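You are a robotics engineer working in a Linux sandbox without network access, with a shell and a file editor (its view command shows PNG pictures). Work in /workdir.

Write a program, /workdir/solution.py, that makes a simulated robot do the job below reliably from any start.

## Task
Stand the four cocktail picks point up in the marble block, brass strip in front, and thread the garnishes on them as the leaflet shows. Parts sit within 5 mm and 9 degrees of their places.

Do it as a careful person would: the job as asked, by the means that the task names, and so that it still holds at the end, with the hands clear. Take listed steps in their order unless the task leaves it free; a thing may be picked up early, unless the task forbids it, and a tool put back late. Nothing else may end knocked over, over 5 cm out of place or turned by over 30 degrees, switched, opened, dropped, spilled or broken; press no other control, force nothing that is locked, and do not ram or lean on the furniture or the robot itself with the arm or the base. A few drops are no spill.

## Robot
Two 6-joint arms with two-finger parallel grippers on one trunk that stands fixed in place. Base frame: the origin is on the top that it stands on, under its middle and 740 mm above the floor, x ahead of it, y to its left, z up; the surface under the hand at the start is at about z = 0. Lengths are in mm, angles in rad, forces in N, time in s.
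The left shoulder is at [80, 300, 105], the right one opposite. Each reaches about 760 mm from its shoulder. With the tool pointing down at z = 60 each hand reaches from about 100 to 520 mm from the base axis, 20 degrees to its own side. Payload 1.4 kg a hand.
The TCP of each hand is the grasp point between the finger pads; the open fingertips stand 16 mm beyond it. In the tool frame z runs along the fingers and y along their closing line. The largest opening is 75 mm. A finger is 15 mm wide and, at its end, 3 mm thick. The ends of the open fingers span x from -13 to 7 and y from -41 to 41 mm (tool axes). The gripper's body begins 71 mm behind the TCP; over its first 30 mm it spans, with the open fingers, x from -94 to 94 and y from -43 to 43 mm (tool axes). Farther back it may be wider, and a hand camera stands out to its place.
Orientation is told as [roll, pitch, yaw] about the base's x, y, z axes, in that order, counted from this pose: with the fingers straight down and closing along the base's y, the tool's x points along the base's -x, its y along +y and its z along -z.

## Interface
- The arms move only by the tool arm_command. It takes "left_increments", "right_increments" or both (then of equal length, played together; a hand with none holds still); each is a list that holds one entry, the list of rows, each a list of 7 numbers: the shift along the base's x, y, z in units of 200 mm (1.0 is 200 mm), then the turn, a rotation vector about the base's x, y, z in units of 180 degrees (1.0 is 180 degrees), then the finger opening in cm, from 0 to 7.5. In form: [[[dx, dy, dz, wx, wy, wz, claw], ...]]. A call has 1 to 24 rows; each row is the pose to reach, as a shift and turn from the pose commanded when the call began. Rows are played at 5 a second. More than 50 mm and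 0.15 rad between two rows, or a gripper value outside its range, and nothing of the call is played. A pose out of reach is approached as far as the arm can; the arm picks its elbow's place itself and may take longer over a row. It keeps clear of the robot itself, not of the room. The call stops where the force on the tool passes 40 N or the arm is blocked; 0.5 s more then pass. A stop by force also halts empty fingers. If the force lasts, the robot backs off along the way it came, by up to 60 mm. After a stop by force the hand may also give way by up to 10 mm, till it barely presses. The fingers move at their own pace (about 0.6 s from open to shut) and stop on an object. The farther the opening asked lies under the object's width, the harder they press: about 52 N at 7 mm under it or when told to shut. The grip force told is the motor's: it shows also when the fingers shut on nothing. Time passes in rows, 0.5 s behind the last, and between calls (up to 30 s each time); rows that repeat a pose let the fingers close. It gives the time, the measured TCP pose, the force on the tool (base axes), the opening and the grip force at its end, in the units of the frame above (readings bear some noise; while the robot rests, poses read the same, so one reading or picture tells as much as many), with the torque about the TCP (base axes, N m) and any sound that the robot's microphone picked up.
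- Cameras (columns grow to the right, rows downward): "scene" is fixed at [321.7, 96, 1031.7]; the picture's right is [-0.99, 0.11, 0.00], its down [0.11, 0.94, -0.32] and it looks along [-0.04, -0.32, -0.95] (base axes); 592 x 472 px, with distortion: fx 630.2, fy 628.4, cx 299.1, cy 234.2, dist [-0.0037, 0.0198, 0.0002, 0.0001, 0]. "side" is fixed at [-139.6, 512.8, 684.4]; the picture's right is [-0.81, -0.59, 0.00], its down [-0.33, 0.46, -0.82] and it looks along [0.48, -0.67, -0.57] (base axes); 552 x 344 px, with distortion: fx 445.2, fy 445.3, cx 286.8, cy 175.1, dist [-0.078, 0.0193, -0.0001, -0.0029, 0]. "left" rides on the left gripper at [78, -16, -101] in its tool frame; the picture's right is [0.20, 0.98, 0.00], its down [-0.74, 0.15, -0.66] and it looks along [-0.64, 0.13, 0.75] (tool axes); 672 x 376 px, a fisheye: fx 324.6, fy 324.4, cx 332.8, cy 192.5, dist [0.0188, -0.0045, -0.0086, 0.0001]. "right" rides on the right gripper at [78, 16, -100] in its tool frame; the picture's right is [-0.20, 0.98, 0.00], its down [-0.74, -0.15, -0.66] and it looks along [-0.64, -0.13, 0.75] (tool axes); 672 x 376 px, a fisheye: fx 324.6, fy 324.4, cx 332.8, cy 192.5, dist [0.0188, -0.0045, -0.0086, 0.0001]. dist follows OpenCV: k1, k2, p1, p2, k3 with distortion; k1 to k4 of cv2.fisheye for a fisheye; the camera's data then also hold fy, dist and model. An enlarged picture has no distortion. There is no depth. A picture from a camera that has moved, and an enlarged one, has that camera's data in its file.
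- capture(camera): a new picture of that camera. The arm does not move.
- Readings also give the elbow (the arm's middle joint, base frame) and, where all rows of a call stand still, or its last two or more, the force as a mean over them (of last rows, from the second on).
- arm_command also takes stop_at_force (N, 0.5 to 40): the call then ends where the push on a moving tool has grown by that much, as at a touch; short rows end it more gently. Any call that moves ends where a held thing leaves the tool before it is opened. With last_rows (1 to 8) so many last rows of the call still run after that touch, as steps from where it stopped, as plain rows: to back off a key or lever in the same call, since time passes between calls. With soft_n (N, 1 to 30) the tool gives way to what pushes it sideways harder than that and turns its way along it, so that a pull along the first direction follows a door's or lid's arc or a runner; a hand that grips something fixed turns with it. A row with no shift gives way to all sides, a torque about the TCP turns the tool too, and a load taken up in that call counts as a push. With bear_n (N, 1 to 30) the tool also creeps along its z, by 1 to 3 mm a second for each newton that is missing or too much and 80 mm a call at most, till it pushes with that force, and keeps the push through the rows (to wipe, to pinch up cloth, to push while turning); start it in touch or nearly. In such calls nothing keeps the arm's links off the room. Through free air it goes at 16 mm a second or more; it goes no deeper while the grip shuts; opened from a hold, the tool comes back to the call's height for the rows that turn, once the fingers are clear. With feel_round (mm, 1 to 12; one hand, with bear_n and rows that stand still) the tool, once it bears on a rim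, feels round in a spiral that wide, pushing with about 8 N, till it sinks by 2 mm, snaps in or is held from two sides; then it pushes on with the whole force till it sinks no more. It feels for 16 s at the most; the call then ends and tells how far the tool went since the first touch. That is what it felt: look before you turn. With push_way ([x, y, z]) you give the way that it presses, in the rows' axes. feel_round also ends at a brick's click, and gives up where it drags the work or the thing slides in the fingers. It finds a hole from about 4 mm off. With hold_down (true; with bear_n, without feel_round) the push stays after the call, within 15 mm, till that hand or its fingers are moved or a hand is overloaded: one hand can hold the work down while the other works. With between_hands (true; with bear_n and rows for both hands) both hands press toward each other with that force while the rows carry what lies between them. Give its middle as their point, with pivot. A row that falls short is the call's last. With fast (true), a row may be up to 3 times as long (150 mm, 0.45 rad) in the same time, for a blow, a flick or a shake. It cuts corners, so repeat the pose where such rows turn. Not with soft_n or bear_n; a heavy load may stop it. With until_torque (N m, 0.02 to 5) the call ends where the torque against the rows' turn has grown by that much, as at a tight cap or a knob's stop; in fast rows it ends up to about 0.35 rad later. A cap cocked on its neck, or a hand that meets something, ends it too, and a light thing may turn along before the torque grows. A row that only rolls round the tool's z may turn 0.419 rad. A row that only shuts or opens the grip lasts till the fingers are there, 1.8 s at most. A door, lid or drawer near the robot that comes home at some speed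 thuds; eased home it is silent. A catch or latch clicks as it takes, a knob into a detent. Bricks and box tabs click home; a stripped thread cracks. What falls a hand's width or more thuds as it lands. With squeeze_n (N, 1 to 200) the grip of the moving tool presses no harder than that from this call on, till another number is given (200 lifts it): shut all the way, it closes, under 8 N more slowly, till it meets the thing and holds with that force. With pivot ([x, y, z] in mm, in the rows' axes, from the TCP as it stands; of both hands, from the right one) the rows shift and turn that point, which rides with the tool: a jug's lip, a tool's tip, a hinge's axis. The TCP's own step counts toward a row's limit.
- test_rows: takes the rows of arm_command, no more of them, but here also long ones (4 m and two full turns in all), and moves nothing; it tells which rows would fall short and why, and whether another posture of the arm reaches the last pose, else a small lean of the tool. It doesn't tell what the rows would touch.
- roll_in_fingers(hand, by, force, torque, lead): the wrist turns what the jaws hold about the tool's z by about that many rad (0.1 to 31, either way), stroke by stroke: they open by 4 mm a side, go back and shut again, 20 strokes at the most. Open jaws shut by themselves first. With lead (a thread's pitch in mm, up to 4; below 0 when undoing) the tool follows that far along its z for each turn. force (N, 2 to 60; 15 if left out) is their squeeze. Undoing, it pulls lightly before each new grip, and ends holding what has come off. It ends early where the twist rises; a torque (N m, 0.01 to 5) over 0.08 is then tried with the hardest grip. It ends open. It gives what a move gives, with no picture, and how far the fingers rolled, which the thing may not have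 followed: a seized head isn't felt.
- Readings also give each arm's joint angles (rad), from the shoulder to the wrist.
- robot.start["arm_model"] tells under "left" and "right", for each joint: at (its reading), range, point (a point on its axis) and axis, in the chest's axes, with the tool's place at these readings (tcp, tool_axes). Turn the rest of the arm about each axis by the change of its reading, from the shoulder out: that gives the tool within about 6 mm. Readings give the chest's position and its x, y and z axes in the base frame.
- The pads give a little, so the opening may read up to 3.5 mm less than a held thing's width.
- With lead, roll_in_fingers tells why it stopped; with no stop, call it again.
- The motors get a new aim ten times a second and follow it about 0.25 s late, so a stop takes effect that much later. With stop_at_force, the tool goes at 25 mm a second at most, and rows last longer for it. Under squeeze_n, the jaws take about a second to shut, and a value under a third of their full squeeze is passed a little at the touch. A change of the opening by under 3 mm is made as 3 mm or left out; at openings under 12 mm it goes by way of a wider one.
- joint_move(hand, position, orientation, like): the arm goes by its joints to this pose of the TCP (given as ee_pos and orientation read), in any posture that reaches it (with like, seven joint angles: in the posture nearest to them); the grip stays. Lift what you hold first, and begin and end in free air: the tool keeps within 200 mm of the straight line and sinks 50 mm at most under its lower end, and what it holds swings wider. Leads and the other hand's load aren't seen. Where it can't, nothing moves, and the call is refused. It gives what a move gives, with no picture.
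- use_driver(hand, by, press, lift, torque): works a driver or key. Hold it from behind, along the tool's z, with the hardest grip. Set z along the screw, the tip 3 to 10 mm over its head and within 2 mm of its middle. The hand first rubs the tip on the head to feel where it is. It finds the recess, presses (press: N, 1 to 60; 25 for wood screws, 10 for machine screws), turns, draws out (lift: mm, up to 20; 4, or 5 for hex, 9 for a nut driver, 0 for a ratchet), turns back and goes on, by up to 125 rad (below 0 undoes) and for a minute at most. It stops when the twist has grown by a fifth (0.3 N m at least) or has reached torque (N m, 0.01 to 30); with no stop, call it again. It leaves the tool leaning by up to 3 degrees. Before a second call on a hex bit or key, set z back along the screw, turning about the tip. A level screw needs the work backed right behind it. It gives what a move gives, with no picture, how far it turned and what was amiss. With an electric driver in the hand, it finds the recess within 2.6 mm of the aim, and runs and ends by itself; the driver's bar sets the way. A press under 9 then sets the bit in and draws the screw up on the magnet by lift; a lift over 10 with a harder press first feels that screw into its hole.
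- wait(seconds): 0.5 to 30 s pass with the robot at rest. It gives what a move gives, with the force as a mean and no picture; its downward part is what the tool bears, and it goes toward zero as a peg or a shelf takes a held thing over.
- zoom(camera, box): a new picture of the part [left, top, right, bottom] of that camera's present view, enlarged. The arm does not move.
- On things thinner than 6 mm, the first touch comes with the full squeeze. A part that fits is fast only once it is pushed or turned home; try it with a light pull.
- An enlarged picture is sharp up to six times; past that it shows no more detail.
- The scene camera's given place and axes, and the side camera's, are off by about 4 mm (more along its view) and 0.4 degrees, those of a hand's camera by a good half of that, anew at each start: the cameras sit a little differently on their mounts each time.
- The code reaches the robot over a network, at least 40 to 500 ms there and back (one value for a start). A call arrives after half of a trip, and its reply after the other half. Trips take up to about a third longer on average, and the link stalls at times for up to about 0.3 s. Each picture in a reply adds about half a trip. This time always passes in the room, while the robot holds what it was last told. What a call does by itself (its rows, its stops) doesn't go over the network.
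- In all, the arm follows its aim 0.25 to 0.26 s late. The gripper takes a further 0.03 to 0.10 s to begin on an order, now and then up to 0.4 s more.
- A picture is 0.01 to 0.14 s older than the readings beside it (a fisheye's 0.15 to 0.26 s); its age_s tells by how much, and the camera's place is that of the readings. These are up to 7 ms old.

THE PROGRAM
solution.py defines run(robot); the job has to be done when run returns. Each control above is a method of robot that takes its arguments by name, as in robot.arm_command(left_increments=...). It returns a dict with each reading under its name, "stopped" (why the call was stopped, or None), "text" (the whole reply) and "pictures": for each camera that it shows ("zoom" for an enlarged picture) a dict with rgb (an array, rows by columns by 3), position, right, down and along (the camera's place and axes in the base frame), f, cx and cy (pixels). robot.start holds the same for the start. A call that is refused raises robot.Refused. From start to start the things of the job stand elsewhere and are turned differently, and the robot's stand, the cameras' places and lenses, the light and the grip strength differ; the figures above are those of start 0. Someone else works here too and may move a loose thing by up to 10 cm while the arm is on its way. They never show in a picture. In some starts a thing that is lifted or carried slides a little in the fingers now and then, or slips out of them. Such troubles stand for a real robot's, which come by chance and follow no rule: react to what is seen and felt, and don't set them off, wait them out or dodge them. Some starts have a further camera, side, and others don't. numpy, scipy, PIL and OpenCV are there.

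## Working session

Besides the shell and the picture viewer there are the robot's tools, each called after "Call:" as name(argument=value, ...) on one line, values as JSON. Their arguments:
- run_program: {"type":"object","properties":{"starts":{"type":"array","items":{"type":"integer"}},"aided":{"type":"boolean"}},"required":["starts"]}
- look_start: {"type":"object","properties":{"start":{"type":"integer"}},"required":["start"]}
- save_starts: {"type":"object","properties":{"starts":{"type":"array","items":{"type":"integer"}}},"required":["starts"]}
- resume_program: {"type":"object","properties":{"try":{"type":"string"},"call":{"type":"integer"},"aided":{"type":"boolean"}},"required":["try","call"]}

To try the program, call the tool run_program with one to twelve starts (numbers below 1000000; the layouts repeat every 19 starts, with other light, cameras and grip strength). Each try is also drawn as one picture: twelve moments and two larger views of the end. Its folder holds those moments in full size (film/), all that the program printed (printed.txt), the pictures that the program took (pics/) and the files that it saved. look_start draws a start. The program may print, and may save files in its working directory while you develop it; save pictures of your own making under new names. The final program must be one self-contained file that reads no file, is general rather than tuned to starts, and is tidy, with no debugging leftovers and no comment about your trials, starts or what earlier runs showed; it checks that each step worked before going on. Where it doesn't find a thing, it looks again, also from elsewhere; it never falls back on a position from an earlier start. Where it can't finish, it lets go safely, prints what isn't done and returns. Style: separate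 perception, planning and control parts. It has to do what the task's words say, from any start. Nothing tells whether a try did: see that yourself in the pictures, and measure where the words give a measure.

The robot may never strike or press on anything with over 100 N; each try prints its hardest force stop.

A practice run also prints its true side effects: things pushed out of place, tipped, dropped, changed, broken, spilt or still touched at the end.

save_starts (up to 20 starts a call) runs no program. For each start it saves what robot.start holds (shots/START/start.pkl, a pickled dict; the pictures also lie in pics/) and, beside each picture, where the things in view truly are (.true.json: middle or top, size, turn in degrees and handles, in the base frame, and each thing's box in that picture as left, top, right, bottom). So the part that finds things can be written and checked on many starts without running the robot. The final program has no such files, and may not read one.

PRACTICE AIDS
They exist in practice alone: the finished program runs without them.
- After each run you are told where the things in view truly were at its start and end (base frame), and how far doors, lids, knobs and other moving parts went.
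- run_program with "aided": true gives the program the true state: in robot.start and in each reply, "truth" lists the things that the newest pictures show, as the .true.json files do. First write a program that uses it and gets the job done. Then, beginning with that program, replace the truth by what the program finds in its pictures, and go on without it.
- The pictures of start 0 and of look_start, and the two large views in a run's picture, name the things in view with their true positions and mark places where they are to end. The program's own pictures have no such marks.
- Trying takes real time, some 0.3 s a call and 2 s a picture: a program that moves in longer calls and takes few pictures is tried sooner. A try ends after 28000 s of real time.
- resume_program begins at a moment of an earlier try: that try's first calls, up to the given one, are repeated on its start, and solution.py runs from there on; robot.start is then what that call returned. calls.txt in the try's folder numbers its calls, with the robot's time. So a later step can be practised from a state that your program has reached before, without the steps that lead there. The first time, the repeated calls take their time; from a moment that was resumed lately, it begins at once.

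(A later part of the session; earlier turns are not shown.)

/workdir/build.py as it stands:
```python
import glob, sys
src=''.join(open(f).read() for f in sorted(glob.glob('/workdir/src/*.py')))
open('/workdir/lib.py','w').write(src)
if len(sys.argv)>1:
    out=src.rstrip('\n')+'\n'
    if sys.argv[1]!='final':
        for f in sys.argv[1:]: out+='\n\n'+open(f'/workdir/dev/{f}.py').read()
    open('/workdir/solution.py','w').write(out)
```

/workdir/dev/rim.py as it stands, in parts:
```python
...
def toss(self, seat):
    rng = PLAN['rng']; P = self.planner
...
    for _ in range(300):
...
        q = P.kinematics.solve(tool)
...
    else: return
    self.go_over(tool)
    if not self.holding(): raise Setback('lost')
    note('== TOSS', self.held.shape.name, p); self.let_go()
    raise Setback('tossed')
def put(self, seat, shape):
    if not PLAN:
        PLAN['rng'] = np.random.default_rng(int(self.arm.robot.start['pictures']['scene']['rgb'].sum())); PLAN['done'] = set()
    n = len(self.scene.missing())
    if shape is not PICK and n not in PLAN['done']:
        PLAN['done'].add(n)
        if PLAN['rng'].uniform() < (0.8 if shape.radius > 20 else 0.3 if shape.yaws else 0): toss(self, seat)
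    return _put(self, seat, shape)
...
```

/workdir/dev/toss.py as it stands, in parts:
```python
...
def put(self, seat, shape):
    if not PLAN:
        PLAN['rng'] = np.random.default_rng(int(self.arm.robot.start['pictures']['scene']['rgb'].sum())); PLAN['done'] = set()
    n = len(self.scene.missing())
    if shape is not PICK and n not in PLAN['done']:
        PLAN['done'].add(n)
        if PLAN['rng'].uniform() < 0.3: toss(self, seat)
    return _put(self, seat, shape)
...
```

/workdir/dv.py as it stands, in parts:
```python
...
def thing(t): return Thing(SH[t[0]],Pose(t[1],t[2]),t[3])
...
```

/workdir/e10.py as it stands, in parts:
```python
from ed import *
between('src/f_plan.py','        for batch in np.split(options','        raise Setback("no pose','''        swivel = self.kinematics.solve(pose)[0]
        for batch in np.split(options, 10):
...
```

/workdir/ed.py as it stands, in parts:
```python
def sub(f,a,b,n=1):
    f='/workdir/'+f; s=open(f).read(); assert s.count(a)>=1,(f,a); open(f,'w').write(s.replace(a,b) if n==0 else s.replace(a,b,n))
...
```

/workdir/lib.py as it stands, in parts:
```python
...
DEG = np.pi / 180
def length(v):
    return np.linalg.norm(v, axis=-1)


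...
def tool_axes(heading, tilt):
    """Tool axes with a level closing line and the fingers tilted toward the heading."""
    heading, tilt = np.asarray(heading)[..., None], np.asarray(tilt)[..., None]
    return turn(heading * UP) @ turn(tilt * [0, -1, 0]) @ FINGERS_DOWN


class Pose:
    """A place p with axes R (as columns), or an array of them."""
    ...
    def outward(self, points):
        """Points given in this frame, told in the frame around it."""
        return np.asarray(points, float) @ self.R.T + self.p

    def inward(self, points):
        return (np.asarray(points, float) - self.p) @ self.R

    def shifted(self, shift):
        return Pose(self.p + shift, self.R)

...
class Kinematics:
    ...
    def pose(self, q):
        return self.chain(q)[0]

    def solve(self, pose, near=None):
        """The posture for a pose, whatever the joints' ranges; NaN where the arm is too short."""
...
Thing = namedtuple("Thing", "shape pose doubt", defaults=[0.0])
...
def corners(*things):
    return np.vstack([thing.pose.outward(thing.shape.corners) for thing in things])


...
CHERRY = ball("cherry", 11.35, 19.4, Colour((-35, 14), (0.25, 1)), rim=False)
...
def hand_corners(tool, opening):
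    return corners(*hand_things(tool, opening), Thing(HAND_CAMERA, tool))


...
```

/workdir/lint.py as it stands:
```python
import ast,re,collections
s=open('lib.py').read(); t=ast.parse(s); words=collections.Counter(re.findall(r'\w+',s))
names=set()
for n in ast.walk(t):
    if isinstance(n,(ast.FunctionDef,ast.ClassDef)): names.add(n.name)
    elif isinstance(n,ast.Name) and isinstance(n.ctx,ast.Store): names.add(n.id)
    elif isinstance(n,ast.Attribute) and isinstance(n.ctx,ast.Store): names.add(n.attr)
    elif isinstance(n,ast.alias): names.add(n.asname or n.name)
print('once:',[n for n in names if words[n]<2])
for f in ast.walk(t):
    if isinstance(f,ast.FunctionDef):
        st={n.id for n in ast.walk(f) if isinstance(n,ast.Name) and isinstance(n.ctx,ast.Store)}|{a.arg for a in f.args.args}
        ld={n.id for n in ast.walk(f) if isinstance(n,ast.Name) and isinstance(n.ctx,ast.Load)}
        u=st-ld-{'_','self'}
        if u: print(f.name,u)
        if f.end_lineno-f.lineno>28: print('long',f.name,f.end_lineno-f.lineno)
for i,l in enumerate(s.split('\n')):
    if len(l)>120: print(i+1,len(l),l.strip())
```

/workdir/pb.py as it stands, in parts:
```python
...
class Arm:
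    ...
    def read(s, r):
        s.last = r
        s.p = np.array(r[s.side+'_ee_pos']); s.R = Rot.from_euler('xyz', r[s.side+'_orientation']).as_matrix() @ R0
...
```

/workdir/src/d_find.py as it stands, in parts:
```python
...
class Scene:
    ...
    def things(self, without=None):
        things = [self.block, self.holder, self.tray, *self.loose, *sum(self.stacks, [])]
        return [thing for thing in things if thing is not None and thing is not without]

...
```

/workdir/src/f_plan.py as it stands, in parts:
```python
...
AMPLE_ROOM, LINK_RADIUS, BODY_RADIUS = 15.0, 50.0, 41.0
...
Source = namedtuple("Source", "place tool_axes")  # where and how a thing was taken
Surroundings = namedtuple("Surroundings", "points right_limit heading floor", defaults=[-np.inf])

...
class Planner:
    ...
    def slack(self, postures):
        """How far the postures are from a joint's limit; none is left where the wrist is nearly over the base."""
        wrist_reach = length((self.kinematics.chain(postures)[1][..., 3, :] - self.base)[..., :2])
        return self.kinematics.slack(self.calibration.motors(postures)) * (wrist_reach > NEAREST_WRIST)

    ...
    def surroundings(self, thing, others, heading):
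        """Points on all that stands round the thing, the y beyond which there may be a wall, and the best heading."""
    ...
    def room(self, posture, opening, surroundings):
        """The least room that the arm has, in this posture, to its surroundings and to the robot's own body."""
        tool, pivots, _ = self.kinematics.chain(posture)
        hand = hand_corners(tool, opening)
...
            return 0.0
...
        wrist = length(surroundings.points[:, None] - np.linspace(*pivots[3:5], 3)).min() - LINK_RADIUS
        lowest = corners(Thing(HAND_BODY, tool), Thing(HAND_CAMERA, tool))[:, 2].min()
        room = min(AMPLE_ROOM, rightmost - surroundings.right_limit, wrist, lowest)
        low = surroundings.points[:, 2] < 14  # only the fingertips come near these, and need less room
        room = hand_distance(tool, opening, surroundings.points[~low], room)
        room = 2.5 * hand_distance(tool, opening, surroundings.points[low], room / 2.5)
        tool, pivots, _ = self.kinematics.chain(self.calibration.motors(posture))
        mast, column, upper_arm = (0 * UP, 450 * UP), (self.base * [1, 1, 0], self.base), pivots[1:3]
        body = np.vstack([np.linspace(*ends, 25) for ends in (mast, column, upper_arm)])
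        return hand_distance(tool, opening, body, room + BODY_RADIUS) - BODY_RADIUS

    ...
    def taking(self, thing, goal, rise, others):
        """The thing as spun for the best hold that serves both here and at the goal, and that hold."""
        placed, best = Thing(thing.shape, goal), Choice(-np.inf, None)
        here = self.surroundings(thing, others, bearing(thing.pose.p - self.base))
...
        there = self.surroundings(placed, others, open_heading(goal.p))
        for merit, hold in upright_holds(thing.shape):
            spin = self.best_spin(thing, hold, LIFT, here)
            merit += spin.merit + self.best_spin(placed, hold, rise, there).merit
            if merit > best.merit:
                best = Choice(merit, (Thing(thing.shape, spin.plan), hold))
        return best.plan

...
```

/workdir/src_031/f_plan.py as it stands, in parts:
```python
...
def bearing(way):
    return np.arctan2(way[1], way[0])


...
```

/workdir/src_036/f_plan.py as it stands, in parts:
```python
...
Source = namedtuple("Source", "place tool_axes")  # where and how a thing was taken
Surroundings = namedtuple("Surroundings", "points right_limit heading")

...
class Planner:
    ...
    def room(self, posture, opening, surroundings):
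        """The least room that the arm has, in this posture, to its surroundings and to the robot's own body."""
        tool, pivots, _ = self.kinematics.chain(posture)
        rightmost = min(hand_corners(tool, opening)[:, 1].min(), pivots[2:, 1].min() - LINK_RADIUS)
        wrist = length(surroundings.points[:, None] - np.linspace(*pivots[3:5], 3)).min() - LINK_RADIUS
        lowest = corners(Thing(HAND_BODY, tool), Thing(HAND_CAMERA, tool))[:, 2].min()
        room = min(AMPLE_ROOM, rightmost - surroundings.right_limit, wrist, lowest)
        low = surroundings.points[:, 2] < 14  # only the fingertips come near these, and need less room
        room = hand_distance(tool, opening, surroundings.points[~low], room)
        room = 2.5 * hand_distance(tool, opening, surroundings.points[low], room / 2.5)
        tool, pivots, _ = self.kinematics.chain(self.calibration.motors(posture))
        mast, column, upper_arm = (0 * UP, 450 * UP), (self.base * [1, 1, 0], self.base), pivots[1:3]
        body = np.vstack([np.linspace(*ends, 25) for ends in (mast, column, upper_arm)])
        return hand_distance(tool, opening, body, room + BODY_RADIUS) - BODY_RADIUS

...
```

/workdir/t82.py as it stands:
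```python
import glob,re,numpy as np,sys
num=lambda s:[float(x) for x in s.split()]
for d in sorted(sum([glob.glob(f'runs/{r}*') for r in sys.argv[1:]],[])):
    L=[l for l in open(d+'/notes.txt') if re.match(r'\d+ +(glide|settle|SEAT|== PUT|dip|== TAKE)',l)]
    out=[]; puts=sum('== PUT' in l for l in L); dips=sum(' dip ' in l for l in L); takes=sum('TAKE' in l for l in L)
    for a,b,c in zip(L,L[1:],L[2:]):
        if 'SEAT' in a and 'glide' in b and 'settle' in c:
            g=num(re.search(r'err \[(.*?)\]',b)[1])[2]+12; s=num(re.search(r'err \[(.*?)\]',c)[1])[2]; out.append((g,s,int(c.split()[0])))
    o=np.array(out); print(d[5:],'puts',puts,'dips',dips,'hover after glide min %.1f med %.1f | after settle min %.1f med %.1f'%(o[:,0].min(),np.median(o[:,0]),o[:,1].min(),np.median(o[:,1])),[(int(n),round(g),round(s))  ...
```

```bash
cd /workdir && python3 - <<'E'
from ed import sub
f='src/f_plan.py'
sub(f,'''namedtuple("Surroundings", "points right_limit heading")''','''namedtuple("Surroundings", "points right_limit heading floor", defaults=[-np.inf])''')
sub(f,'''        rightmost = min(hand_corners(tool, opening)[:, 1].min(), pivots[2:, 1].min() - LINK_RADIUS)
''','''        hand = hand_corners(tool, opening)
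        if hand[:, 2].min() < surroundings.floor + 1:
            return 0.0
        rightmost = min(hand[:, 1].min(), pivots[2:, 1].min() - LINK_RADIUS)
''')
sub(f,'''        here = self.surroundings(thing, others, bearing(thing.pose.p - self.base))
''','''        here = self.surroundings(thing, others, bearing(thing.pose.p - self.base))
        here = here._replace(floor=corners(thing)[:, 2].min())
''')
s=open('dev/toss.py').read()
a=s.index('    for _ in range(300):'); b=s.index('    else: return')
s=s[:a]+'''    sc = self.scene; side = np.sign(sc.tray.pose.inward(sc.block.pose.p)[1])
    for _ in range(300):
        p = sc.tray.pose.outward([rng.uniform(-110, 110), side * (88 + rng.uniform(-0.5, 0.5) * self.held.shape.radius), 32])
        tool = Pose(p, tool_axes(bearing(p - P.base), 29 * DEG)); tool = tool.shifted(p - tool.outward(self.held.pose.p))
        q = P.kinematics.solve(tool)
        if min(length((t.pose.p - p)[:2]) - t.shape.radius for t in sc.loose) > 32 and P.slack(q) > 0.08 and P.room(q, 60, P.surroundings(Thing(CHERRY, Pose(p + [500, 0, 0])), sc.things(), None)) > 10: break
'''+s[b:]
s=s.replace("uniform() < 0.3","uniform() < (0.8 if shape.radius > 20 else 0.3 if shape.yaws else 0)")
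open('dev/rim.py','w').write(s)
E
python3 build.py log rim && python3 t90.py
```

```text
[301.55 -83.69   7.95] [ 0.41 -0.03  0.91] [ -1.51 -92.75   9.51] take(35,21,roll 16) low 0.5
[301.64 -83.57   8.13] [ 0.4  -0.04  0.92] [ -2.39 -92.98  12.17] take(31,17,roll 15) low 1.2
[128. -64.  10.] 24 -5 take(35,8,roll 16) low 2.0
[136. -65.  10.] 10 -5 take(45,20,roll 8) low 5.8
[116. -63.  13.] 35 175 right(175,30) lean 10 low 9.0
[ 119. -154.    9.] 24 -5 take(28,0,roll 14) low 2.7
[ 127. -155.    9.] 10 -5 take(128,33,roll 7) low 5.0
[ 107. -153.   12.] 35 175 take(-168,-10,roll 12) low 5.9
[136.  25.  10.] 24 -5 take(138,43,roll 15) low 2.3
[144.  24.  10.] 10 -5 take(45,20,roll 8) low 6.5
[124.  26.  14.] 35 175 right(175,35) lean 15 low 9.6
[291. -80.   7.] 24 175 take(35,42,roll -16) low -1.4
[283. -79.   7.] 10 175 take(37,34,roll -7) low 3.7
[303. -81.  10.] 35 -5 take(-7,6,roll -1) low 10.8
[297. -20.   8.] 24 175 take(35,42,roll -16) low -1.0
[289. -20.   8.] 10 175 take(37,34,roll -7) low 4.1
[309. -22.  10.] 35 -5 right(-5,15) lean 0 low 7.1
```

Call:
run_program(starts=[1138,1139,1140,1141], aided=true)

```text
start 1138: the program ran to its end; ended at 1247 s after 753 calls; force stops 0; side effects: none; picture: runs/037_start1138/film.png
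truly, at the start (base frame, mm): marble pick block middle [437.0, -143.0, 17.0], turned -87.0 degrees; steel cocktail pick middle [311.0, -381.0, 64.0], turned -84.0 degrees; red cherry middle [256.0, -181.0, 14.0], turned -95.0 degrees; orange wheel middle [308.0, -234.0, 8.0], turned -95.0 degrees; red cherry middle [266.0, -72.0, 14.0], turned -95.0 degrees; steel cocktail pick middle [356.0, -377.0, 64.0], turned -84.0 degrees; candied ginger middle [242.0, -237.0, 11.0], turned -95.0 degrees; lime wheel middle [203.0, -121.0, 8.0], turned -95.0 degrees; red cherry middle [193.0, -233.0, 14.0], turned -95.0 degrees; steel cocktail pick middle [401.0, -372.0, 64.0], turned -84.0 degrees; green olive middle [214.0, -10.0, 16.0], turned -95.0 degrees; pearl onion middle [266.0, -127.0, 13.0], turned -95.0 degrees; green olive middle [320.0, -162.0, 16.0], turned -95.0 degrees; steel cocktail pick middle [445.0, -367.0, 64.0], turned -84.0 degrees; pineapple cube middle [264.0, -14.0, 13.0], turned -95.0 degrees; orange wheel middle [327.0, -29.0, 8.0], turned -95.0 degrees
truly, at the end (base frame, mm): marble pick block middle [437.0, -143.0, 17.0], turned -87.0 degrees; steel cocktail pick middle [449.0, -236.0, 68.0], turned -74.0 degrees; red cherry middle [443.0, -112.0, 84.0], turned -130.0 degrees; orange wheel middle [449.0, -236.0, 75.0], turned -120.0 degrees; red cherry middle [440.0, -52.0, 90.0], turned -146.0 degrees; steel cocktail pick middle [446.0, -174.0, 68.0], turned -81.0 degrees; candied ginger middle [443.0, -112.0, 60.0], turned -87.0 degrees; lime wheel middle [443.0, -113.0, 70.0], turned -64.0 degrees; red cherry middle [448.0, -236.0, 89.0], turned -108.0 degrees; steel cocktail pick middle [443.0, -112.0, 68.0], turned -81.0 degrees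; green olive middle [445.0, -174.0, 65.0], turned -169.0 degrees; pearl onion middle [445.0, -174.0, 86.0], turned -145.0 degrees; green olive middle [446.0, -174.0, 106.0], turned -130.0 degrees; steel cocktail pick middle [440.0, -50.0, 68.0], turned -81.0 degrees; pineapple cube middle [449.0, -236.0, 62.0], turned -88.0 degrees; orange wheel middle [441.0, -51.0, 76.0], turned -131.0 degrees
Setback: tossed
Setback: tossed
Setback: tossed
calls 753 real 1556 cpu 289 []

start 1139: the program ran to its end; ended at 1255 s after 709 calls; force stops 0; side effects: none; picture: runs/037_start1139/film.png
truly, at the start (base frame, mm): marble pick block middle [450.0, -135.0, 17.0], turned -98.0 degrees; steel cocktail pick middle [167.0, -330.0, 64.0], turned -91.0 degrees; red cherry middle [250.0, -180.0, 14.0], turned -94.0 degrees; orange wheel middle [303.0, -231.0, 8.0], turned -94.0 degrees; red cherry middle [257.0, -70.0, 14.0], turned -94.0 degrees; steel cocktail pick middle [212.0, -330.0, 64.0], turned -91.0 degrees; candied ginger middle [238.0, -236.0, 11.0], turned -94.0 degrees; lime wheel middle [195.0, -121.0, 8.0], turned -94.0 degrees; red cherry middle [188.0, -233.0, 14.0], turned -94.0 degrees; steel cocktail pick middle [257.0, -331.0, 64.0], turned -91.0 degrees; green olive middle [203.0, -9.0, 16.0], turned -94.0 degrees; pearl onion middle [258.0, -125.0, 13.0], turned -94.0 degrees; green olive middle [313.0, -159.0, 16.0], turned -94.0 degrees; steel cocktail pick middle [302.0, -331.0, 64.0], turned -91.0 degrees; pineapple cube middle [252.0, -13.0, 13.0], turned -94.0 degrees; orange wheel middle [317.0, -26.0, 8.0], turned -94.0 degrees
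truly, at the end (base frame, mm): marble pick block middle [450.0, -135.0, 17.0], turned -98.0 degrees; steel cocktail pick middle [445.0, -228.0, 68.0], turned -18.0 degrees; red cherry middle [460.0, -106.0, 84.0], turned -164.0 degrees; orange wheel middle [444.0, -228.0, 75.0], turned -135.0 degrees; red cherry middle [469.0, -44.0, 90.0], turned -141.0 degrees; steel cocktail pick middle [453.0, -168.0, 68.0], turned -62.0 degrees; candied ginger middle [461.0, -106.0, 60.0], turned -99.0 degrees; lime wheel middle [460.0, -106.0, 70.0], turned -35.0 degrees; red cherry middle [444.0, -228.0, 89.0], turned 164.0 degrees; steel cocktail pick middle [462.0, -106.0, 68.0], turned -85.0 degrees; green olive middle [453.0, -167.0, 65.0], turned -171.0 degrees; pearl onion middle [452.0, -168.0, 86.0], turned -156.0 degrees; green olive middle [452.0, -168.0, 106.0], turned -134.0 degrees; steel cocktail pick middle [471.0, -44.0, 68.0], turned -77.0 degrees; pineapple cube middle [444.0, -228.0, 62.0], turned 172.0 degrees; orange wheel middle [469.0, -44.0, 76.0], turned -144.0 degrees
The orange wheel has left the fingers
Setback: the part is no longer in the fingers
Setback: tossed
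Setback: tossed
calls 709 real 1536 cpu 298 ['304 STOPPED stopped in row 4 (right hand): the held thing le']

start 1140: the program ran to its end; ended at 1269 s after 770 calls; force stops 0; side effects: none; picture: runs/037_start1140/film.png
truly, at the start (base frame, mm): marble pick block middle [470.0, -148.0, 17.0], turned -91.0 degrees; steel cocktail pick middle [200.0, -327.0, 64.0], turned -113.0 degrees; red cherry middle [286.0, -181.0, 14.0], turned -88.0 degrees; orange wheel middle [344.0, -227.0, 8.0], turned -88.0 degrees; red cherry middle [282.0, -71.0, 14.0], turned -88.0 degrees; steel cocktail pick middle [241.0, -345.0, 64.0], turned -113.0 degrees; candied ginger middle [279.0, -238.0, 11.0], turned -88.0 degrees; lime wheel middle [226.0, -128.0, 8.0], turned -88.0 degrees; red cherry middle [229.0, -240.0, 14.0], turned -88.0 degrees; steel cocktail pick middle [283.0, -363.0, 64.0], turned -113.0 degrees; green olive middle [222.0, -16.0, 16.0], turned -88.0 degrees; pearl onion middle [289.0, -126.0, 13.0], turned -88.0 degrees; green olive middle [347.0, -154.0, 16.0], turned -88.0 degrees; steel cocktail pick middle [324.0, -380.0, 64.0], turned -113.0 degrees; pineapple cube middle [272.0, -14.0, 13.0], turned -88.0 degrees; orange wheel middle [337.0, -21.0, 8.0], turned -88.0 degrees
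truly, at the end (base frame, mm): marble pick block middle [470.0, -148.0, 17.0], turned -91.0 degrees; steel cocktail pick middle [476.0, -241.0, 68.0], turned -69.0 degrees; red cherry middle [476.0, -118.0, 84.0], turned -108.0 degrees; orange wheel middle [476.0, -242.0, 75.0], turned -107.0 degrees; red cherry middle [478.0, -57.0, 90.0], turned -127.0 degrees; steel cocktail pick middle [477.0, -179.0, 68.0], turned -69.0 degrees; candied ginger middle [478.0, -118.0, 60.0], turned -91.0 degrees; lime wheel middle [477.0, -117.0, 70.0], turned -62.0 degrees; red cherry middle [475.0, -242.0, 89.0], turned -89.0 degrees; steel cocktail pick middle [478.0, -117.0, 68.0], turned -99.0 degrees; green olive middle [476.0, -180.0, 65.0], turned -150.0 degrees; pearl onion middle [477.0, -179.0, 86.0], turned -127.0 degrees; green olive middle [477.0, -180.0, 106.0], turned -120.0 degrees; steel cocktail pick middle [479.0, -56.0, 68.0], turned -91.0 degrees; pineapple cube middle [475.0, -241.0, 62.0], turned 179.0 degrees; orange wheel middle [480.0, -56.0, 76.0], turned -128.0 degrees
Setback: tossed
Setback: tossed
Setback: tossed
Setback: the cherry is not seen where it should be
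calls 770 real 1581 cpu 325 []

start 1141: the program ran to its end; ended at 1155 s after 649 calls; force stops 0; side effects: none; picture: runs/037_start1141/film.png
truly, at the start (base frame, mm): marble pick block middle [403.0, -61.0, 17.0], turned -83.0 degrees; steel cocktail pick middle [243.0, -268.0, 64.0], turned -101.0 degrees; red cherry middle [213.0, -118.0, 14.0], turned -86.0 degrees; orange wheel middle [273.0, -162.0, 8.0], turned -86.0 degrees; red cherry middle [205.0, -9.0, 14.0], turned -86.0 degrees; steel cocktail pick middle [287.0, -276.0, 64.0], turned -101.0 degrees; candied ginger middle [209.0, -176.0, 11.0], turned -86.0 degrees; lime wheel middle [151.0, -68.0, 8.0], turned -86.0 degrees; red cherry middle [159.0, -179.0, 14.0], turned -86.0 degrees; steel cocktail pick middle [331.0, -285.0, 64.0], turned -101.0 degrees; green olive middle [143.0, 44.0, 16.0], turned -86.0 degrees; pearl onion middle [214.0, -63.0, 13.0], turned -86.0 degrees; green olive middle [273.0, -89.0, 16.0], turned -86.0 degrees; steel cocktail pick middle [375.0, -293.0, 64.0], turned -101.0 degrees; pineapple cube middle [193.0, 48.0, 13.0], turned -86.0 degrees; orange wheel middle [258.0, 43.0, 8.0], turned -86.0 degrees
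truly, at the end (base frame, mm): marble pick block middle [403.0, -61.0, 17.0], turned -83.0 degrees; steel cocktail pick middle [422.0, -153.0, 68.0], turned -94.0 degrees; red cherry middle [406.0, -30.0, 84.0], turned -123.0 degrees; orange wheel middle [422.0, -152.0, 75.0], turned -139.0 degrees; red cherry middle [399.0, 32.0, 90.0], turned -147.0 degrees; steel cocktail pick middle [414.0, -91.0, 68.0], turned -102.0 degrees; candied ginger middle [407.0, -30.0, 60.0], turned -173.0 degrees; lime wheel middle [407.0, -30.0, 70.0], turned -61.0 degrees; red cherry middle [421.0, -153.0, 89.0], turned 160.0 degrees; steel cocktail pick middle [407.0, -30.0, 68.0], turned -102.0 degrees; green olive middle [414.0, -92.0, 65.0], turned -169.0 degrees; pearl onion middle [414.0, -90.0, 86.0], turned -146.0 degrees; green olive middle [415.0, -92.0, 106.0], turned -133.0 degrees; steel cocktail pick middle [400.0, 32.0, 68.0], turned -87.0 degrees; pineapple cube middle [421.0, -154.0, 62.0], turned -172.0 degrees; orange wheel middle [399.0, 32.0, 76.0], turned -120.0 degrees
Setback: tossed
Setback: tossed
calls 649 real 1300 cpu 173 []
```

```bash
cd /workdir; python3 build.py final && python3 lint.py; rm -rf src_038; cp -r src src_038; md5sum solution.py; for s in 1138 1139 1140 1141; do grep -E "INSPECT|RIGHTING|leant" runs/037_start$s/notes.txt | sed 's/  */ /g' | cut -c1-90; done; python3 t82.py 037; grep -cE "truth|pickle|open\(|toss" solution.py; python3 - <<'E'
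import random,os
used={int(d.split('start')[1].split('_')[0]) for d in os.listdir('runs') if 'start' in d}
random.seed(38); L=list(range(19)); random.shuffle(L)
S=[random.randrange(200,52000)*19+l for l in L]; assert not used&set(S); print(S[:10]); print(S[10:])
E
```

```text
once: ['__matmul__', 'run']
6ffade6527815497a43da0bf98db43ff  solution.py
297 == INSPECT candied ginger [ 326.6 -128.1 19.5] lean 16 toward 171
415 == INSPECT pineapple cube [341.9 -83.2 20.7] lean 32 toward -6
415 == RIGHTING (-6, 30, -30, 55, 'lean', 7)
444 == INSPECT pineapple cube [ 351.2 -376.1 38.4] lean 1 toward -63
617 == INSPECT orange wheel [ 326.5 -242.4 15.2] lean 18 toward -5
357 == INSPECT orange wheel [303.9 -35.5 15.1] lean 3 toward -94
424 == INSPECT orange wheel [345.8 -54.3 15.6] lean 15 toward -5
574 == INSPECT orange wheel [ 324.6 -235.3 17. ] lean 19 toward -6
372 == INSPECT orange wheel [368.1 -76.6 11.1] lean 19 toward 2
466 == INSPECT lime wheel [354. -29.1 11. ] lean 7 toward -178
592 == INSPECT orange wheel [ 366.4 -110.3 11.7] lean 19 toward 0
696 == INSPECT cherry [ 297.2 -103.4 13.7] lean 1 toward 44
351 == INSPECT orange wheel [304.2 -56.4 9.3] lean 16 toward 3
448 == INSPECT lime wheel [289.5 -7.2 9.7] lean 9 toward -169
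037_start1138 puts 18 dips 18 hover after glide min 6.4 med 8.9 | after settle min 5.8 med 8.8 []
037_start1139 puts 17 dips 17 hover after glide min 6.8 med 8.6 | after settle min 7.0 med 8.9 []
037_start1140 puts 17 dips 16 hover after glide min 2.3 med 8.3 | after settle min 2.6 med 7.9 [(483, 2, 3)]
037_start1141 puts 16 dips 16 hover after glide min 6.8 med 9.2 | after settle min 5.5 med 9.0 []
0
[281837, 766856, 108852, 661318, 612078, 179157, 547493, 659830, 310684, 18344]
[477451, 470017, 903457, 671699, 858273, 769160, 631943, 34408, 185643]
```

Call:
run_program(starts=[281837,766856,108852,661318,612078,179157,547493,659830,310684,18344])

```text
start 281837: the program ran to its end; ended at 698 s after 493 calls; force stops 0; side effects: none; picture: runs/038_start281837/film.png
truly, at the start (base frame, mm): marble pick block middle [441.0, -162.0, 17.0], turned -86.0 degrees; steel cocktail pick middle [327.0, -440.0, 64.0], turned -68.0 degrees; red cherry middle [269.0, -173.0, 14.0], turned -89.0 degrees; orange wheel middle [327.0, -220.0, 8.0], turned -89.0 degrees; red cherry middle [267.0, -63.0, 14.0], turned -89.0 degrees; steel cocktail pick middle [368.0, -424.0, 64.0], turned -68.0 degrees; candied ginger middle [263.0, -230.0, 11.0], turned -89.0 degrees; lime wheel middle [210.0, -120.0, 8.0], turned -89.0 degrees; red cherry middle [213.0, -232.0, 14.0], turned -89.0 degrees; steel cocktail pick middle [410.0, -407.0, 64.0], turned -68.0 degrees; green olive middle [208.0, -8.0, 16.0], turned -89.0 degrees; pearl onion middle [273.0, -118.0, 13.0], turned -89.0 degrees; green olive middle [331.0, -147.0, 16.0], turned -89.0 degrees; steel cocktail pick middle [452.0, -391.0, 64.0], turned -68.0 degrees; pineapple cube middle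 [258.0, -6.0, 13.0], turned -89.0 degrees; orange wheel middle [323.0, -14.0, 8.0], turned -89.0 degrees
truly, at the end (base frame, mm): marble pick block middle [441.0, -162.0, 17.0], turned -86.0 degrees; steel cocktail pick middle [456.0, -255.0, 68.0], turned -51.0 degrees; red cherry middle [446.0, -132.0, 84.0], turned -115.0 degrees; orange wheel middle [455.0, -255.0, 75.0], turned -87.0 degrees; red cherry middle [442.0, -69.0, 90.0], turned -129.0 degrees; steel cocktail pick middle [451.0, -193.0, 68.0], turned -72.0 degrees; candied ginger middle [447.0, -132.0, 60.0], turned -84.0 degrees; lime wheel middle [447.0, -132.0, 70.0], turned -63.0 degrees; red cherry middle [456.0, -255.0, 89.0], turned -84.0 degrees; steel cocktail pick middle [447.0, -131.0, 68.0], turned -79.0 degrees; green olive middle [451.0, -194.0, 65.0], turned -161.0 degrees; pearl onion middle [450.0, -193.0, 86.0], turned -130.0 degrees; green olive middle [449.0, -194.0, 106.0], turned -125.0 degrees; steel cocktail pick middle [442.0, -70.0, 68.0], turned -72.0 degrees; pineapple cube middle [456.0, -256.0, 62.0], turned 171.0 degrees; orange wheel middle [442.0, -70.0, 76.0], turned -123.0 degrees

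start 766856: the program ran to its end; ended at 979 s after 564 calls; force stops 0; side effects: none; picture: runs/038_start766856/film.png
truly, at the start (base frame, mm): marble pick block middle [460.0, -154.0, 17.0], turned -86.0 degrees; steel cocktail pick middle [253.0, -338.0, 64.0], turned -93.0 degrees; red cherry middle [242.0, -185.0, 14.0], turned -91.0 degrees; orange wheel middle [298.0, -233.0, 8.0], turned -91.0 degrees; red cherry middle [244.0, -75.0, 14.0], turned -91.0 degrees; steel cocktail pick middle [298.0, -340.0, 64.0], turned -93.0 degrees; candied ginger middle [233.0, -242.0, 11.0], turned -91.0 degrees; lime wheel middle [185.0, -129.0, 8.0], turned -91.0 degrees; red cherry middle [183.0, -241.0, 14.0], turned -91.0 degrees; steel cocktail pick middle [343.0, -342.0, 64.0], turned -93.0 degrees; green olive middle [186.0, -17.0, 16.0], turned -91.0 degrees; pearl onion middle [248.0, -130.0, 13.0], turned -91.0 degrees; green olive middle [304.0, -160.0, 16.0], turned -91.0 degrees; steel cocktail pick middle [388.0, -344.0, 64.0], turned -93.0 degrees; pineapple cube middle [236.0, -18.0, 13.0], turned -91.0 degrees; orange wheel middle [301.0, -27.0, 8.0], turned -91.0 degrees
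truly, at the end (base frame, mm): marble pick block middle [460.0, -154.0, 17.0], turned -86.0 degrees; steel cocktail pick middle [473.0, -247.0, 68.0], turned -65.0 degrees; red cherry middle [464.0, -124.0, 84.0], turned -104.0 degrees; orange wheel middle [472.0, -247.0, 75.0], turned -110.0 degrees; red cherry middle [460.0, -61.0, 90.0], turned -139.0 degrees; steel cocktail pick middle [469.0, -185.0, 68.0], turned -88.0 degrees; candied ginger middle [466.0, -123.0, 60.0], turned -89.0 degrees; lime wheel middle [464.0, -124.0, 70.0], turned -29.0 degrees; red cherry middle [472.0, -247.0, 89.0], turned 167.0 degrees; steel cocktail pick middle [465.0, -123.0, 68.0], turned -80.0 degrees; green olive middle [469.0, -186.0, 65.0], turned -155.0 degrees; pearl onion middle [469.0, -185.0, 86.0], turned -139.0 degrees; green olive middle [469.0, -186.0, 106.0], turned -125.0 degrees; steel cocktail pick middle [461.0, -61.0, 68.0], turned -74.0 degrees; pineapple cube middle [473.0, -247.0, 62.0], turned -177.0 degrees; orange wheel middle [461.0, -62.0, 76.0], turned -125.0 degrees
Setback: the pineapple cube is not seen where it should be

start 108852: the program ran to its end; ended at 820 s after 525 calls; force stops 0; side effects: none; picture: runs/038_start108852/film.png
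truly, at the start (base frame, mm): marble pick block middle [403.0, -61.0, 17.0], turned -83.0 degrees; steel cocktail pick middle [243.0, -268.0, 64.0], turned -101.0 degrees; red cherry middle [213.0, -118.0, 14.0], turned -86.0 degrees; orange wheel middle [273.0, -162.0, 8.0], turned -86.0 degrees; red cherry middle [205.0, -9.0, 14.0], turned -86.0 degrees; steel cocktail pick middle [287.0, -276.0, 64.0], turned -101.0 degrees; candied ginger middle [209.0, -176.0, 11.0], turned -86.0 degrees; lime wheel middle [151.0, -68.0, 8.0], turned -86.0 degrees; red cherry middle [159.0, -179.0, 14.0], turned -86.0 degrees; steel cocktail pick middle [331.0, -285.0, 64.0], turned -101.0 degrees; green olive middle [143.0, 44.0, 16.0], turned -86.0 degrees; pearl onion middle [214.0, -63.0, 13.0], turned -86.0 degrees; green olive middle [273.0, -89.0, 16.0], turned -86.0 degrees; steel cocktail pick middle [375.0, -293.0, 64.0], turned -101.0 degrees; pineapple cube middle [193.0, 48.0, 13.0], turned -86.0 degrees; orange wheel middle [258.0, 43.0, 8.0], turned -86.0 degrees
truly, at the end (base frame, mm): marble pick block middle [403.0, -61.0, 17.0], turned -83.0 degrees; steel cocktail pick middle [422.0, -152.0, 68.0], turned -94.0 degrees; red cherry middle [407.0, -29.0, 84.0], turned -124.0 degrees; orange wheel middle [422.0, -153.0, 75.0], turned -118.0 degrees; red cherry middle [399.0, 32.0, 90.0], turned -147.0 degrees; steel cocktail pick middle [414.0, -91.0, 68.0], turned -102.0 degrees; candied ginger middle [406.0, -30.0, 60.0], turned -173.0 degrees; lime wheel middle [407.0, -30.0, 70.0], turned -48.0 degrees; red cherry middle [422.0, -152.0, 89.0], turned 160.0 degrees; steel cocktail pick middle [407.0, -29.0, 68.0], turned -102.0 degrees; green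 olive middle [414.0, -90.0, 65.0], turned -154.0 degrees; pearl onion middle [413.0, -91.0, 86.0], turned -147.0 degrees; green olive middle [414.0, -91.0, 106.0], turned -133.0 degrees; steel cocktail pick middle [400.0, 32.0, 68.0], turned -87.0 degrees; pineapple cube middle [422.0, -152.0, 62.0], turned -174.0 degrees; orange wheel middle [398.0, 32.0, 76.0], turned -125.0 degrees

start 661318: the program ran to its end; ended at 725 s after 486 calls; force stops 0; side effects: none; picture: runs/038_start661318/film.png
truly, at the start (base frame, mm): marble pick block middle [459.0, -173.0, 17.0], turned -94.0 degrees; steel cocktail pick middle [241.0, -356.0, 64.0], turned -81.0 degrees; red cherry middle [251.0, -186.0, 14.0], turned -80.0 degrees; orange wheel middle [316.0, -223.0, 8.0], turned -80.0 degrees; red cherry middle [232.0, -78.0, 14.0], turned -80.0 degrees; steel cocktail pick middle [285.0, -348.0, 64.0], turned -81.0 degrees; candied ginger middle [253.0, -244.0, 11.0], turned -80.0 degrees; lime wheel middle [184.0, -142.0, 8.0], turned -80.0 degrees; red cherry middle [204.0, -252.0, 14.0], turned -80.0 degrees; steel cocktail pick middle [330.0, -341.0, 64.0], turned -81.0 degrees; green olive middle [164.0, -32.0, 16.0], turned -80.0 degrees; pearl onion middle [246.0, -131.0, 13.0], turned -80.0 degrees; green olive middle [308.0, -150.0, 16.0], turned -80.0 degrees; steel cocktail pick middle [374.0, -334.0, 64.0], turned -81.0 degrees; pineapple cube middle [214.0, -23.0, 13.0], turned -80.0 degrees; orange wheel middle [279.0, -20.0, 8.0], turned -80.0 degrees
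truly, at the end (base frame, mm): marble pick block middle [459.0, -173.0, 17.0], turned -94.0 degrees; steel cocktail pick middle [461.0, -267.0, 68.0], turned -51.0 degrees; red cherry middle [468.0, -144.0, 84.0], turned -100.0 degrees; orange wheel middle [460.0, -267.0, 75.0], turned -109.0 degrees; red cherry middle [473.0, -82.0, 90.0], turned -129.0 degrees; steel cocktail pick middle [464.0, -206.0, 68.0], turned -79.0 degrees; candied ginger middle [469.0, -144.0, 60.0], turned 176.0 degrees; lime wheel middle [468.0, -144.0, 70.0], turned -17.0 degrees; red cherry middle [460.0, -266.0, 89.0], turned -85.0 degrees; steel cocktail pick middle [469.0, -144.0, 68.0], turned -78.0 degrees; green olive middle [464.0, -205.0, 65.0], turned -168.0 degrees; pearl onion middle [464.0, -205.0, 86.0], turned -136.0 degrees; green olive middle [464.0, -206.0, 106.0], turned -114.0 degrees; steel cocktail pick middle [474.0, -82.0, 68.0], turned -78.0 degrees; pineapple cube middle [460.0, -266.0, 62.0], turned 177.0 degrees; orange wheel middle [473.0, -81.0, 76.0], turned -129.0 degrees

start 612078: the program ran to its end; ended at 913 s after 618 calls; force stops 0; side effects: none; picture: runs/038_start612078/film.png
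truly, at the start (base frame, mm): marble pick block middle [462.0, -127.0, 17.0], turned -84.0 degrees; steel cocktail pick middle [216.0, -337.0, 64.0], turned -92.0 degrees; red cherry middle [253.0, -193.0, 14.0], turned -84.0 degrees; orange wheel middle [314.0, -235.0, 8.0], turned -84.0 degrees; red cherry middle [242.0, -83.0, 14.0], turned -84.0 degrees; steel cocktail pick middle [261.0, -339.0, 64.0], turned -92.0 degrees; candied ginger middle [250.0, -250.0, 11.0], turned -84.0 degrees; lime wheel middle [189.0, -144.0, 8.0], turned -84.0 degrees; red cherry middle [201.0, -255.0, 14.0], turned -84.0 degrees; steel cocktail pick middle [306.0, -341.0, 64.0], turned -92.0 degrees; green olive middle [178.0, -32.0, 16.0], turned -84.0 degrees; pearl onion middle [252.0, -138.0, 13.0], turned -84.0 degrees; green olive middle [312.0, -162.0, 16.0], turned -84.0 degrees; steel cocktail pick middle [351.0, -342.0, 64.0], turned -92.0 degrees; pineapple cube middle [228.0, -27.0, 13.0], turned -84.0 degrees; orange wheel middle [293.0, -30.0, 8.0], turned -84.0 degrees
truly, at the end (base frame, mm): marble pick block middle [462.0, -127.0, 17.0], turned -84.0 degrees; steel cocktail pick middle [479.0, -219.0, 68.0], turned -49.0 degrees; red cherry middle [467.0, -95.0, 84.0], turned -109.0 degrees; orange wheel middle [479.0, -219.0, 75.0], turned -70.0 degrees; red cherry middle [461.0, -34.0, 90.0], turned -123.0 degrees; steel cocktail pick middle [473.0, -157.0, 68.0], turned -81.0 degrees; candied ginger middle [466.0, -96.0, 60.0], turned -175.0 degrees; lime wheel middle [467.0, -96.0, 70.0], turned -12.0 degrees; red cherry middle [478.0, -219.0, 89.0], turned -146.0 degrees; steel cocktail pick middle [466.0, -96.0, 68.0], turned -78.0 degrees;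 green olive middle [472.0, -158.0, 65.0], turned -154.0 degrees; pearl onion middle [472.0, -157.0, 86.0], turned -130.0 degrees; green olive middle [473.0, -157.0, 106.0], turned -115.0 degrees; steel cocktail pick middle [461.0, -34.0, 68.0], turned -64.0 degrees; pineapple cube middle [479.0, -220.0, 62.0], turned -176.0 degrees; orange wheel middle [460.0, -35.0, 76.0], turned -116.0 degrees
Setback: the orange wheel is not seen where it should be
Setback: the arm was stopped on its way up
The orange wheel has left the fingers

start 179157: the program ran to its end; ended at 756 s after 515 calls; force stops 0; side effects: none; picture: runs/038_start179157/film.png
truly, at the start (base frame, mm): marble pick block middle [406.0, -72.0, 17.0], turned -97.0 degrees; steel cocktail pick middle [238.0, -346.0, 64.0], turned -87.0 degrees; red cherry middle [231.0, -126.0, 14.0], turned -93.0 degrees; orange wheel middle [285.0, -177.0, 8.0], turned -93.0 degrees; red cherry middle [238.0, -16.0, 14.0], turned -93.0 degrees; steel cocktail pick middle [283.0, -344.0, 64.0], turned -87.0 degrees; candied ginger middle [220.0, -182.0, 11.0], turned -93.0 degrees; lime wheel middle [177.0, -67.0, 8.0], turned -93.0 degrees; red cherry middle [170.0, -179.0, 14.0], turned -93.0 degrees; steel cocktail pick middle [328.0, -341.0, 64.0], turned -87.0 degrees; green olive middle [183.0, 45.0, 16.0], turned -93.0 degrees; pearl onion middle [240.0, -71.0, 13.0], turned -93.0 degrees; green olive middle [295.0, -104.0, 16.0], turned -93.0 degrees; steel cocktail pick middle [373.0, -339.0, 64.0], turned -87.0 degrees; pineapple cube middle [233.0, 42.0, 13.0], turned -93.0 degrees; orange wheel middle [298.0, 29.0, 8.0], turned -93.0 degrees
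truly, at the end (base frame, mm): marble pick block middle [406.0, -72.0, 17.0], turned -97.0 degrees; steel cocktail pick middle [402.0, -166.0, 68.0], turned -58.0 degrees; red cherry middle [417.0, -43.0, 84.0], turned -137.0 degrees; orange wheel middle [402.0, -165.0, 75.0], turned -143.0 degrees; red cherry middle [426.0, 18.0, 90.0], turned -138.0 degrees; steel cocktail pick middle [410.0, -104.0, 68.0], turned -86.0 degrees; candied ginger middle [418.0, -43.0, 60.0], turned 173.0 degrees; lime wheel middle [417.0, -44.0, 70.0], turned -62.0 degrees; red cherry middle [401.0, -165.0, 89.0], turned 147.0 degrees; steel cocktail pick middle [418.0, -43.0, 68.0], turned -79.0 degrees; green olive middle [410.0, -105.0, 65.0], turned -161.0 degrees; pearl onion middle [409.0, -105.0, 86.0], turned -152.0 degrees; green olive middle [409.0, -105.0, 106.0], turned -139.0 degrees; steel cocktail pick middle [425.0, 18.0, 68.0], turned -64.0 degrees; pineapple cube middle [402.0, -166.0, 62.0], turned 172.0 degrees; orange wheel middle [426.0, 19.0, 76.0], turned -135.0 degrees

start 547493: the program ran to its end; ended at 822 s after 498 calls; force stops 0; side effects: none; picture: runs/038_start547493/film.png
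truly, at the start (base frame, mm): marble pick block middle [403.0, -77.0, 17.0], turned -88.0 degrees; steel cocktail pick middle [179.0, -339.0, 64.0], turned -88.0 degrees; red cherry middle [197.0, -148.0, 14.0], turned -90.0 degrees; orange wheel middle [254.0, -196.0, 8.0], turned -90.0 degrees; red cherry middle [198.0, -38.0, 14.0], turned -90.0 degrees; steel cocktail pick middle [224.0, -337.0, 64.0], turned -88.0 degrees; candied ginger middle [189.0, -205.0, 11.0], turned -90.0 degrees; lime wheel middle [139.0, -93.0, 8.0], turned -90.0 degrees; red cherry middle [139.0, -205.0, 14.0], turned -90.0 degrees; steel cocktail pick middle [269.0, -335.0, 64.0], turned -88.0 degrees; green olive middle [140.0, 19.0, 16.0], turned -90.0 degrees; pearl onion middle [202.0, -93.0, 13.0], turned -90.0 degrees; green olive middle [259.0, -123.0, 16.0], turned -90.0 degrees; steel cocktail pick middle [314.0, -333.0, 64.0], turned -88.0 degrees; pineapple cube middle [190.0, 19.0, 13.0], turned -90.0 degrees; orange wheel middle [255.0, 10.0, 8.0], turned -90.0 degrees
truly, at the end (base frame, mm): marble pick block middle [403.0, -77.0, 17.0], turned -88.0 degrees; steel cocktail pick middle [414.0, -170.0, 68.0], turned -34.0 degrees; red cherry middle [409.0, -46.0, 84.0], turned 160.0 degrees; orange wheel middle [415.0, -170.0, 75.0], turned -118.0 degrees; red cherry middle [407.0, 15.0, 90.0], turned -142.0 degrees; steel cocktail pick middle [412.0, -108.0, 68.0], turned -24.0 degrees; candied ginger middle [408.0, -47.0, 60.0], turned -177.0 degrees; lime wheel middle [408.0, -47.0, 70.0], turned -43.0 degrees; red cherry middle [413.0, -170.0, 89.0], turned 136.0 degrees; steel cocktail pick middle [409.0, -46.0, 68.0], turned -79.0 degrees; green olive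 middle [412.0, -108.0, 65.0], turned -170.0 degrees; pearl onion middle [412.0, -109.0, 86.0], turned -156.0 degrees; green olive middle [411.0, -109.0, 106.0], turned -141.0 degrees; steel cocktail pick middle [407.0, 16.0, 68.0], turned -71.0 degrees; pineapple cube middle [414.0, -169.0, 62.0], turned -177.0 degrees; orange wheel middle [407.0, 15.0, 76.0], turned -126.0 degrees

start 659830: the program ran to its end; ended at 764 s after 504 calls; force stops 0; side effects: none; picture: runs/038_start659830/film.png
truly, at the start (base frame, mm): marble pick block middle [437.0, -143.0, 17.0], turned -87.0 degrees; steel cocktail pick middle [311.0, -381.0, 64.0], turned -84.0 degrees; red cherry middle [256.0, -181.0, 14.0], turned -95.0 degrees; orange wheel middle [308.0, -234.0, 8.0], turned -95.0 degrees; red cherry middle [266.0, -72.0, 14.0], turned -95.0 degrees; steel cocktail pick middle [356.0, -377.0, 64.0], turned -84.0 degrees; candied ginger middle [242.0, -237.0, 11.0], turned -95.0 degrees; lime wheel middle [203.0, -121.0, 8.0], turned -95.0 degrees; red cherry middle [193.0, -233.0, 14.0], turned -95.0 degrees; steel cocktail pick middle [401.0, -372.0, 64.0], turned -84.0 degrees; green olive middle [214.0, -10.0, 16.0], turned -95.0 degrees; pearl onion middle [266.0, -127.0, 13.0], turned -95.0 degrees; green olive middle [320.0, -162.0, 16.0], turned -95.0 degrees; pineapple cube middle [264.0, -14.0, 13.0], turned -95.0 degrees; orange wheel middle [327.0, -29.0, 8.0], turned -95.0 degrees; red cherry middle [326.0, -103.0, 14.0], turned -95.0 degrees
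truly, at the end (base frame, mm): marble pick block middle [437.0, -143.0, 17.0], turned -87.0 degrees; steel cocktail pick middle [449.0, -235.0, 68.0], turned -81.0 degrees; red cherry middle [443.0, -112.0, 84.0], turned -129.0 degrees; orange wheel middle [449.0, -236.0, 75.0], turned -110.0 degrees; red cherry middle [440.0, -51.0, 90.0], turned -146.0 degrees; steel cocktail pick middle [446.0, -174.0, 68.0], turned -83.0 degrees; candied ginger middle [443.0, -112.0, 60.0], turned -87.0 degrees; lime wheel middle [443.0, -113.0, 70.0], turned -63.0 degrees; red cherry middle [448.0, -235.0, 89.0], turned 162.0 degrees; steel cocktail pick middle [443.0, -112.0, 68.0], turned -81.0 degrees; green olive middle [446.0, -173.0, 65.0], turned -173.0 degrees; pearl onion middle [446.0, -173.0, 86.0], turned -145.0 degrees; green olive middle [447.0, -174.0, 106.0], turned -131.0 degrees; steel cocktail pick middle [440.0, -50.0, 68.0], turned -74.0 degrees; pineapple cube middle [448.0, -234.0, 62.0], turned -177.0 degrees; orange wheel middle [440.0, -51.0, 76.0], turned -124.0 degrees

start 310684: the program ran to its end; ended at 991 s after 541 calls; force stops 0; side effects: none; picture: runs/038_start310684/film.png
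truly, at the start (base frame, mm): marble pick block middle [468.0, -241.0, 17.0], turned -90.0 degrees; steel cocktail pick middle [339.0, -509.0, 64.0], turned -76.0 degrees; red cherry middle [269.0, -296.0, 14.0], turned -93.0 degrees; orange wheel middle [323.0, -347.0, 8.0], turned -93.0 degrees; red cherry middle [275.0, -186.0, 14.0], turned -93.0 degrees; steel cocktail pick middle [383.0, -498.0, 64.0], turned -76.0 degrees; candied ginger middle [258.0, -353.0, 11.0], turned -93.0 degrees; lime wheel middle [214.0, -238.0, 8.0], turned -93.0 degrees; red cherry middle [208.0, -350.0, 14.0], turned -93.0 degrees; steel cocktail pick middle [426.0, -487.0, 64.0], turned -76.0 degrees; green olive middle [221.0, -126.0, 16.0], turned -93.0 degrees; pearl onion middle [277.0, -242.0, 13.0], turned -93.0 degrees; green olive middle [333.0, -275.0, 16.0], turned -93.0 degrees; steel cocktail pick middle [470.0, -475.0, 64.0], turned -76.0 degrees; pineapple cube middle [271.0, -129.0, 13.0], turned -93.0 degrees; orange wheel middle [335.0, -142.0, 8.0], turned -93.0 degrees
truly, at the end (base frame, mm): marble pick block middle [468.0, -241.0, 17.0], turned -90.0 degrees; steel cocktail pick middle [476.0, -333.0, 68.0], turned -54.0 degrees; red cherry middle [474.0, -210.0, 84.0], turned -93.0 degrees; orange wheel middle [476.0, -333.0, 75.0], turned -82.0 degrees; red cherry middle [474.0, -148.0, 90.0], turned -123.0 degrees; steel cocktail pick middle [475.0, -271.0, 68.0], turned -23.0 degrees; candied ginger middle [474.0, -211.0, 60.0], turned 1.0 degrees; lime wheel middle [474.0, -211.0, 70.0], turned -33.0 degrees; red cherry middle [475.0, -333.0, 89.0], turned -47.0 degrees; steel cocktail pick middle [475.0, -210.0, 68.0], turned -76.0 degrees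; green olive middle [474.0, -271.0, 106.0], turned -145.0 degrees; pearl onion middle [474.0, -272.0, 86.0], turned -116.0 degrees; green olive middle [476.0, -271.0, 65.0], turned -108.0 degrees; steel cocktail pick middle [474.0, -148.0, 68.0], turned -76.0 degrees; pineapple cube middle [475.0, -334.0, 62.0], turned -89.0 degrees; orange wheel middle [474.0, -148.0, 76.0], turned -123.0 degrees
Setback: the cherry is not seen where it should be

start 18344: the program ran to its end; ended at 773 s after 522 calls; force stops 0; side effects: none; picture: runs/038_start18344/film.png
truly, at the start (base frame, mm): marble pick block middle [410.0, -54.0, 17.0], turned -97.0 degrees; steel cocktail pick middle [281.0, -352.0, 64.0], turned -70.0 degrees; red cherry middle [221.0, -135.0, 14.0], turned -79.0 degrees; orange wheel middle [286.0, -171.0, 8.0], turned -79.0 degrees; red cherry middle [200.0, -27.0, 14.0], turned -79.0 degrees; steel cocktail pick middle [322.0, -336.0, 64.0], turned -67.0 degrees; candied ginger middle [224.0, -192.0, 11.0], turned -79.0 degrees; lime wheel middle [153.0, -92.0, 8.0], turned -79.0 degrees; red cherry middle [175.0, -202.0, 14.0], turned -79.0 degrees; steel cocktail pick middle [363.0, -314.0, 64.0], turned -60.0 degrees; green olive middle [132.0, 18.0, 16.0], turned -79.0 degrees; pearl onion middle [215.0, -80.0, 13.0], turned -79.0 degrees; green olive middle [277.0, -98.0, 16.0], turned -79.0 degrees; steel cocktail pick middle [405.0, -302.0, 64.0], turned -64.0 degrees; pineapple cube middle [181.0, 28.0, 13.0], turned -79.0 degrees; orange wheel middle [246.0, 31.0, 8.0], turned -79.0 degrees
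truly, at the end (base frame, mm): marble pick block middle [410.0, -54.0, 17.0], turned -97.0 degrees; steel cocktail pick middle [407.0, -147.0, 68.0], turned -61.0 degrees; red cherry middle [420.0, -25.0, 84.0], turned -137.0 degrees; orange wheel middle [408.0, -147.0, 75.0], turned -123.0 degrees; red cherry middle [428.0, 36.0, 90.0], turned -130.0 degrees; steel cocktail pick middle [415.0, -86.0, 68.0], turned -80.0 degrees; candied ginger middle [421.0, -24.0, 60.0], turned 174.0 degrees; lime wheel middle [421.0, -25.0, 70.0], turned -63.0 degrees; red cherry middle [406.0, -147.0, 89.0], turned 178.0 degrees; steel cocktail pick middle [421.0, -24.0, 68.0], turned -65.0 degrees; green olive middle [414.0, -86.0, 65.0], turned -162.0 degrees; pearl onion middle [414.0, -87.0, 86.0], turned -145.0 degrees; green olive middle [414.0, -86.0, 106.0], turned -128.0 degrees; steel cocktail pick middle [429.0, 37.0, 68.0], turned -56.0 degrees; pineapple cube middle [407.0, -146.0, 62.0], turned 173.0 degrees; orange wheel middle [430.0, 36.0, 76.0], turned -134.0 degrees
Setback: the pick is not seen where it should be
```

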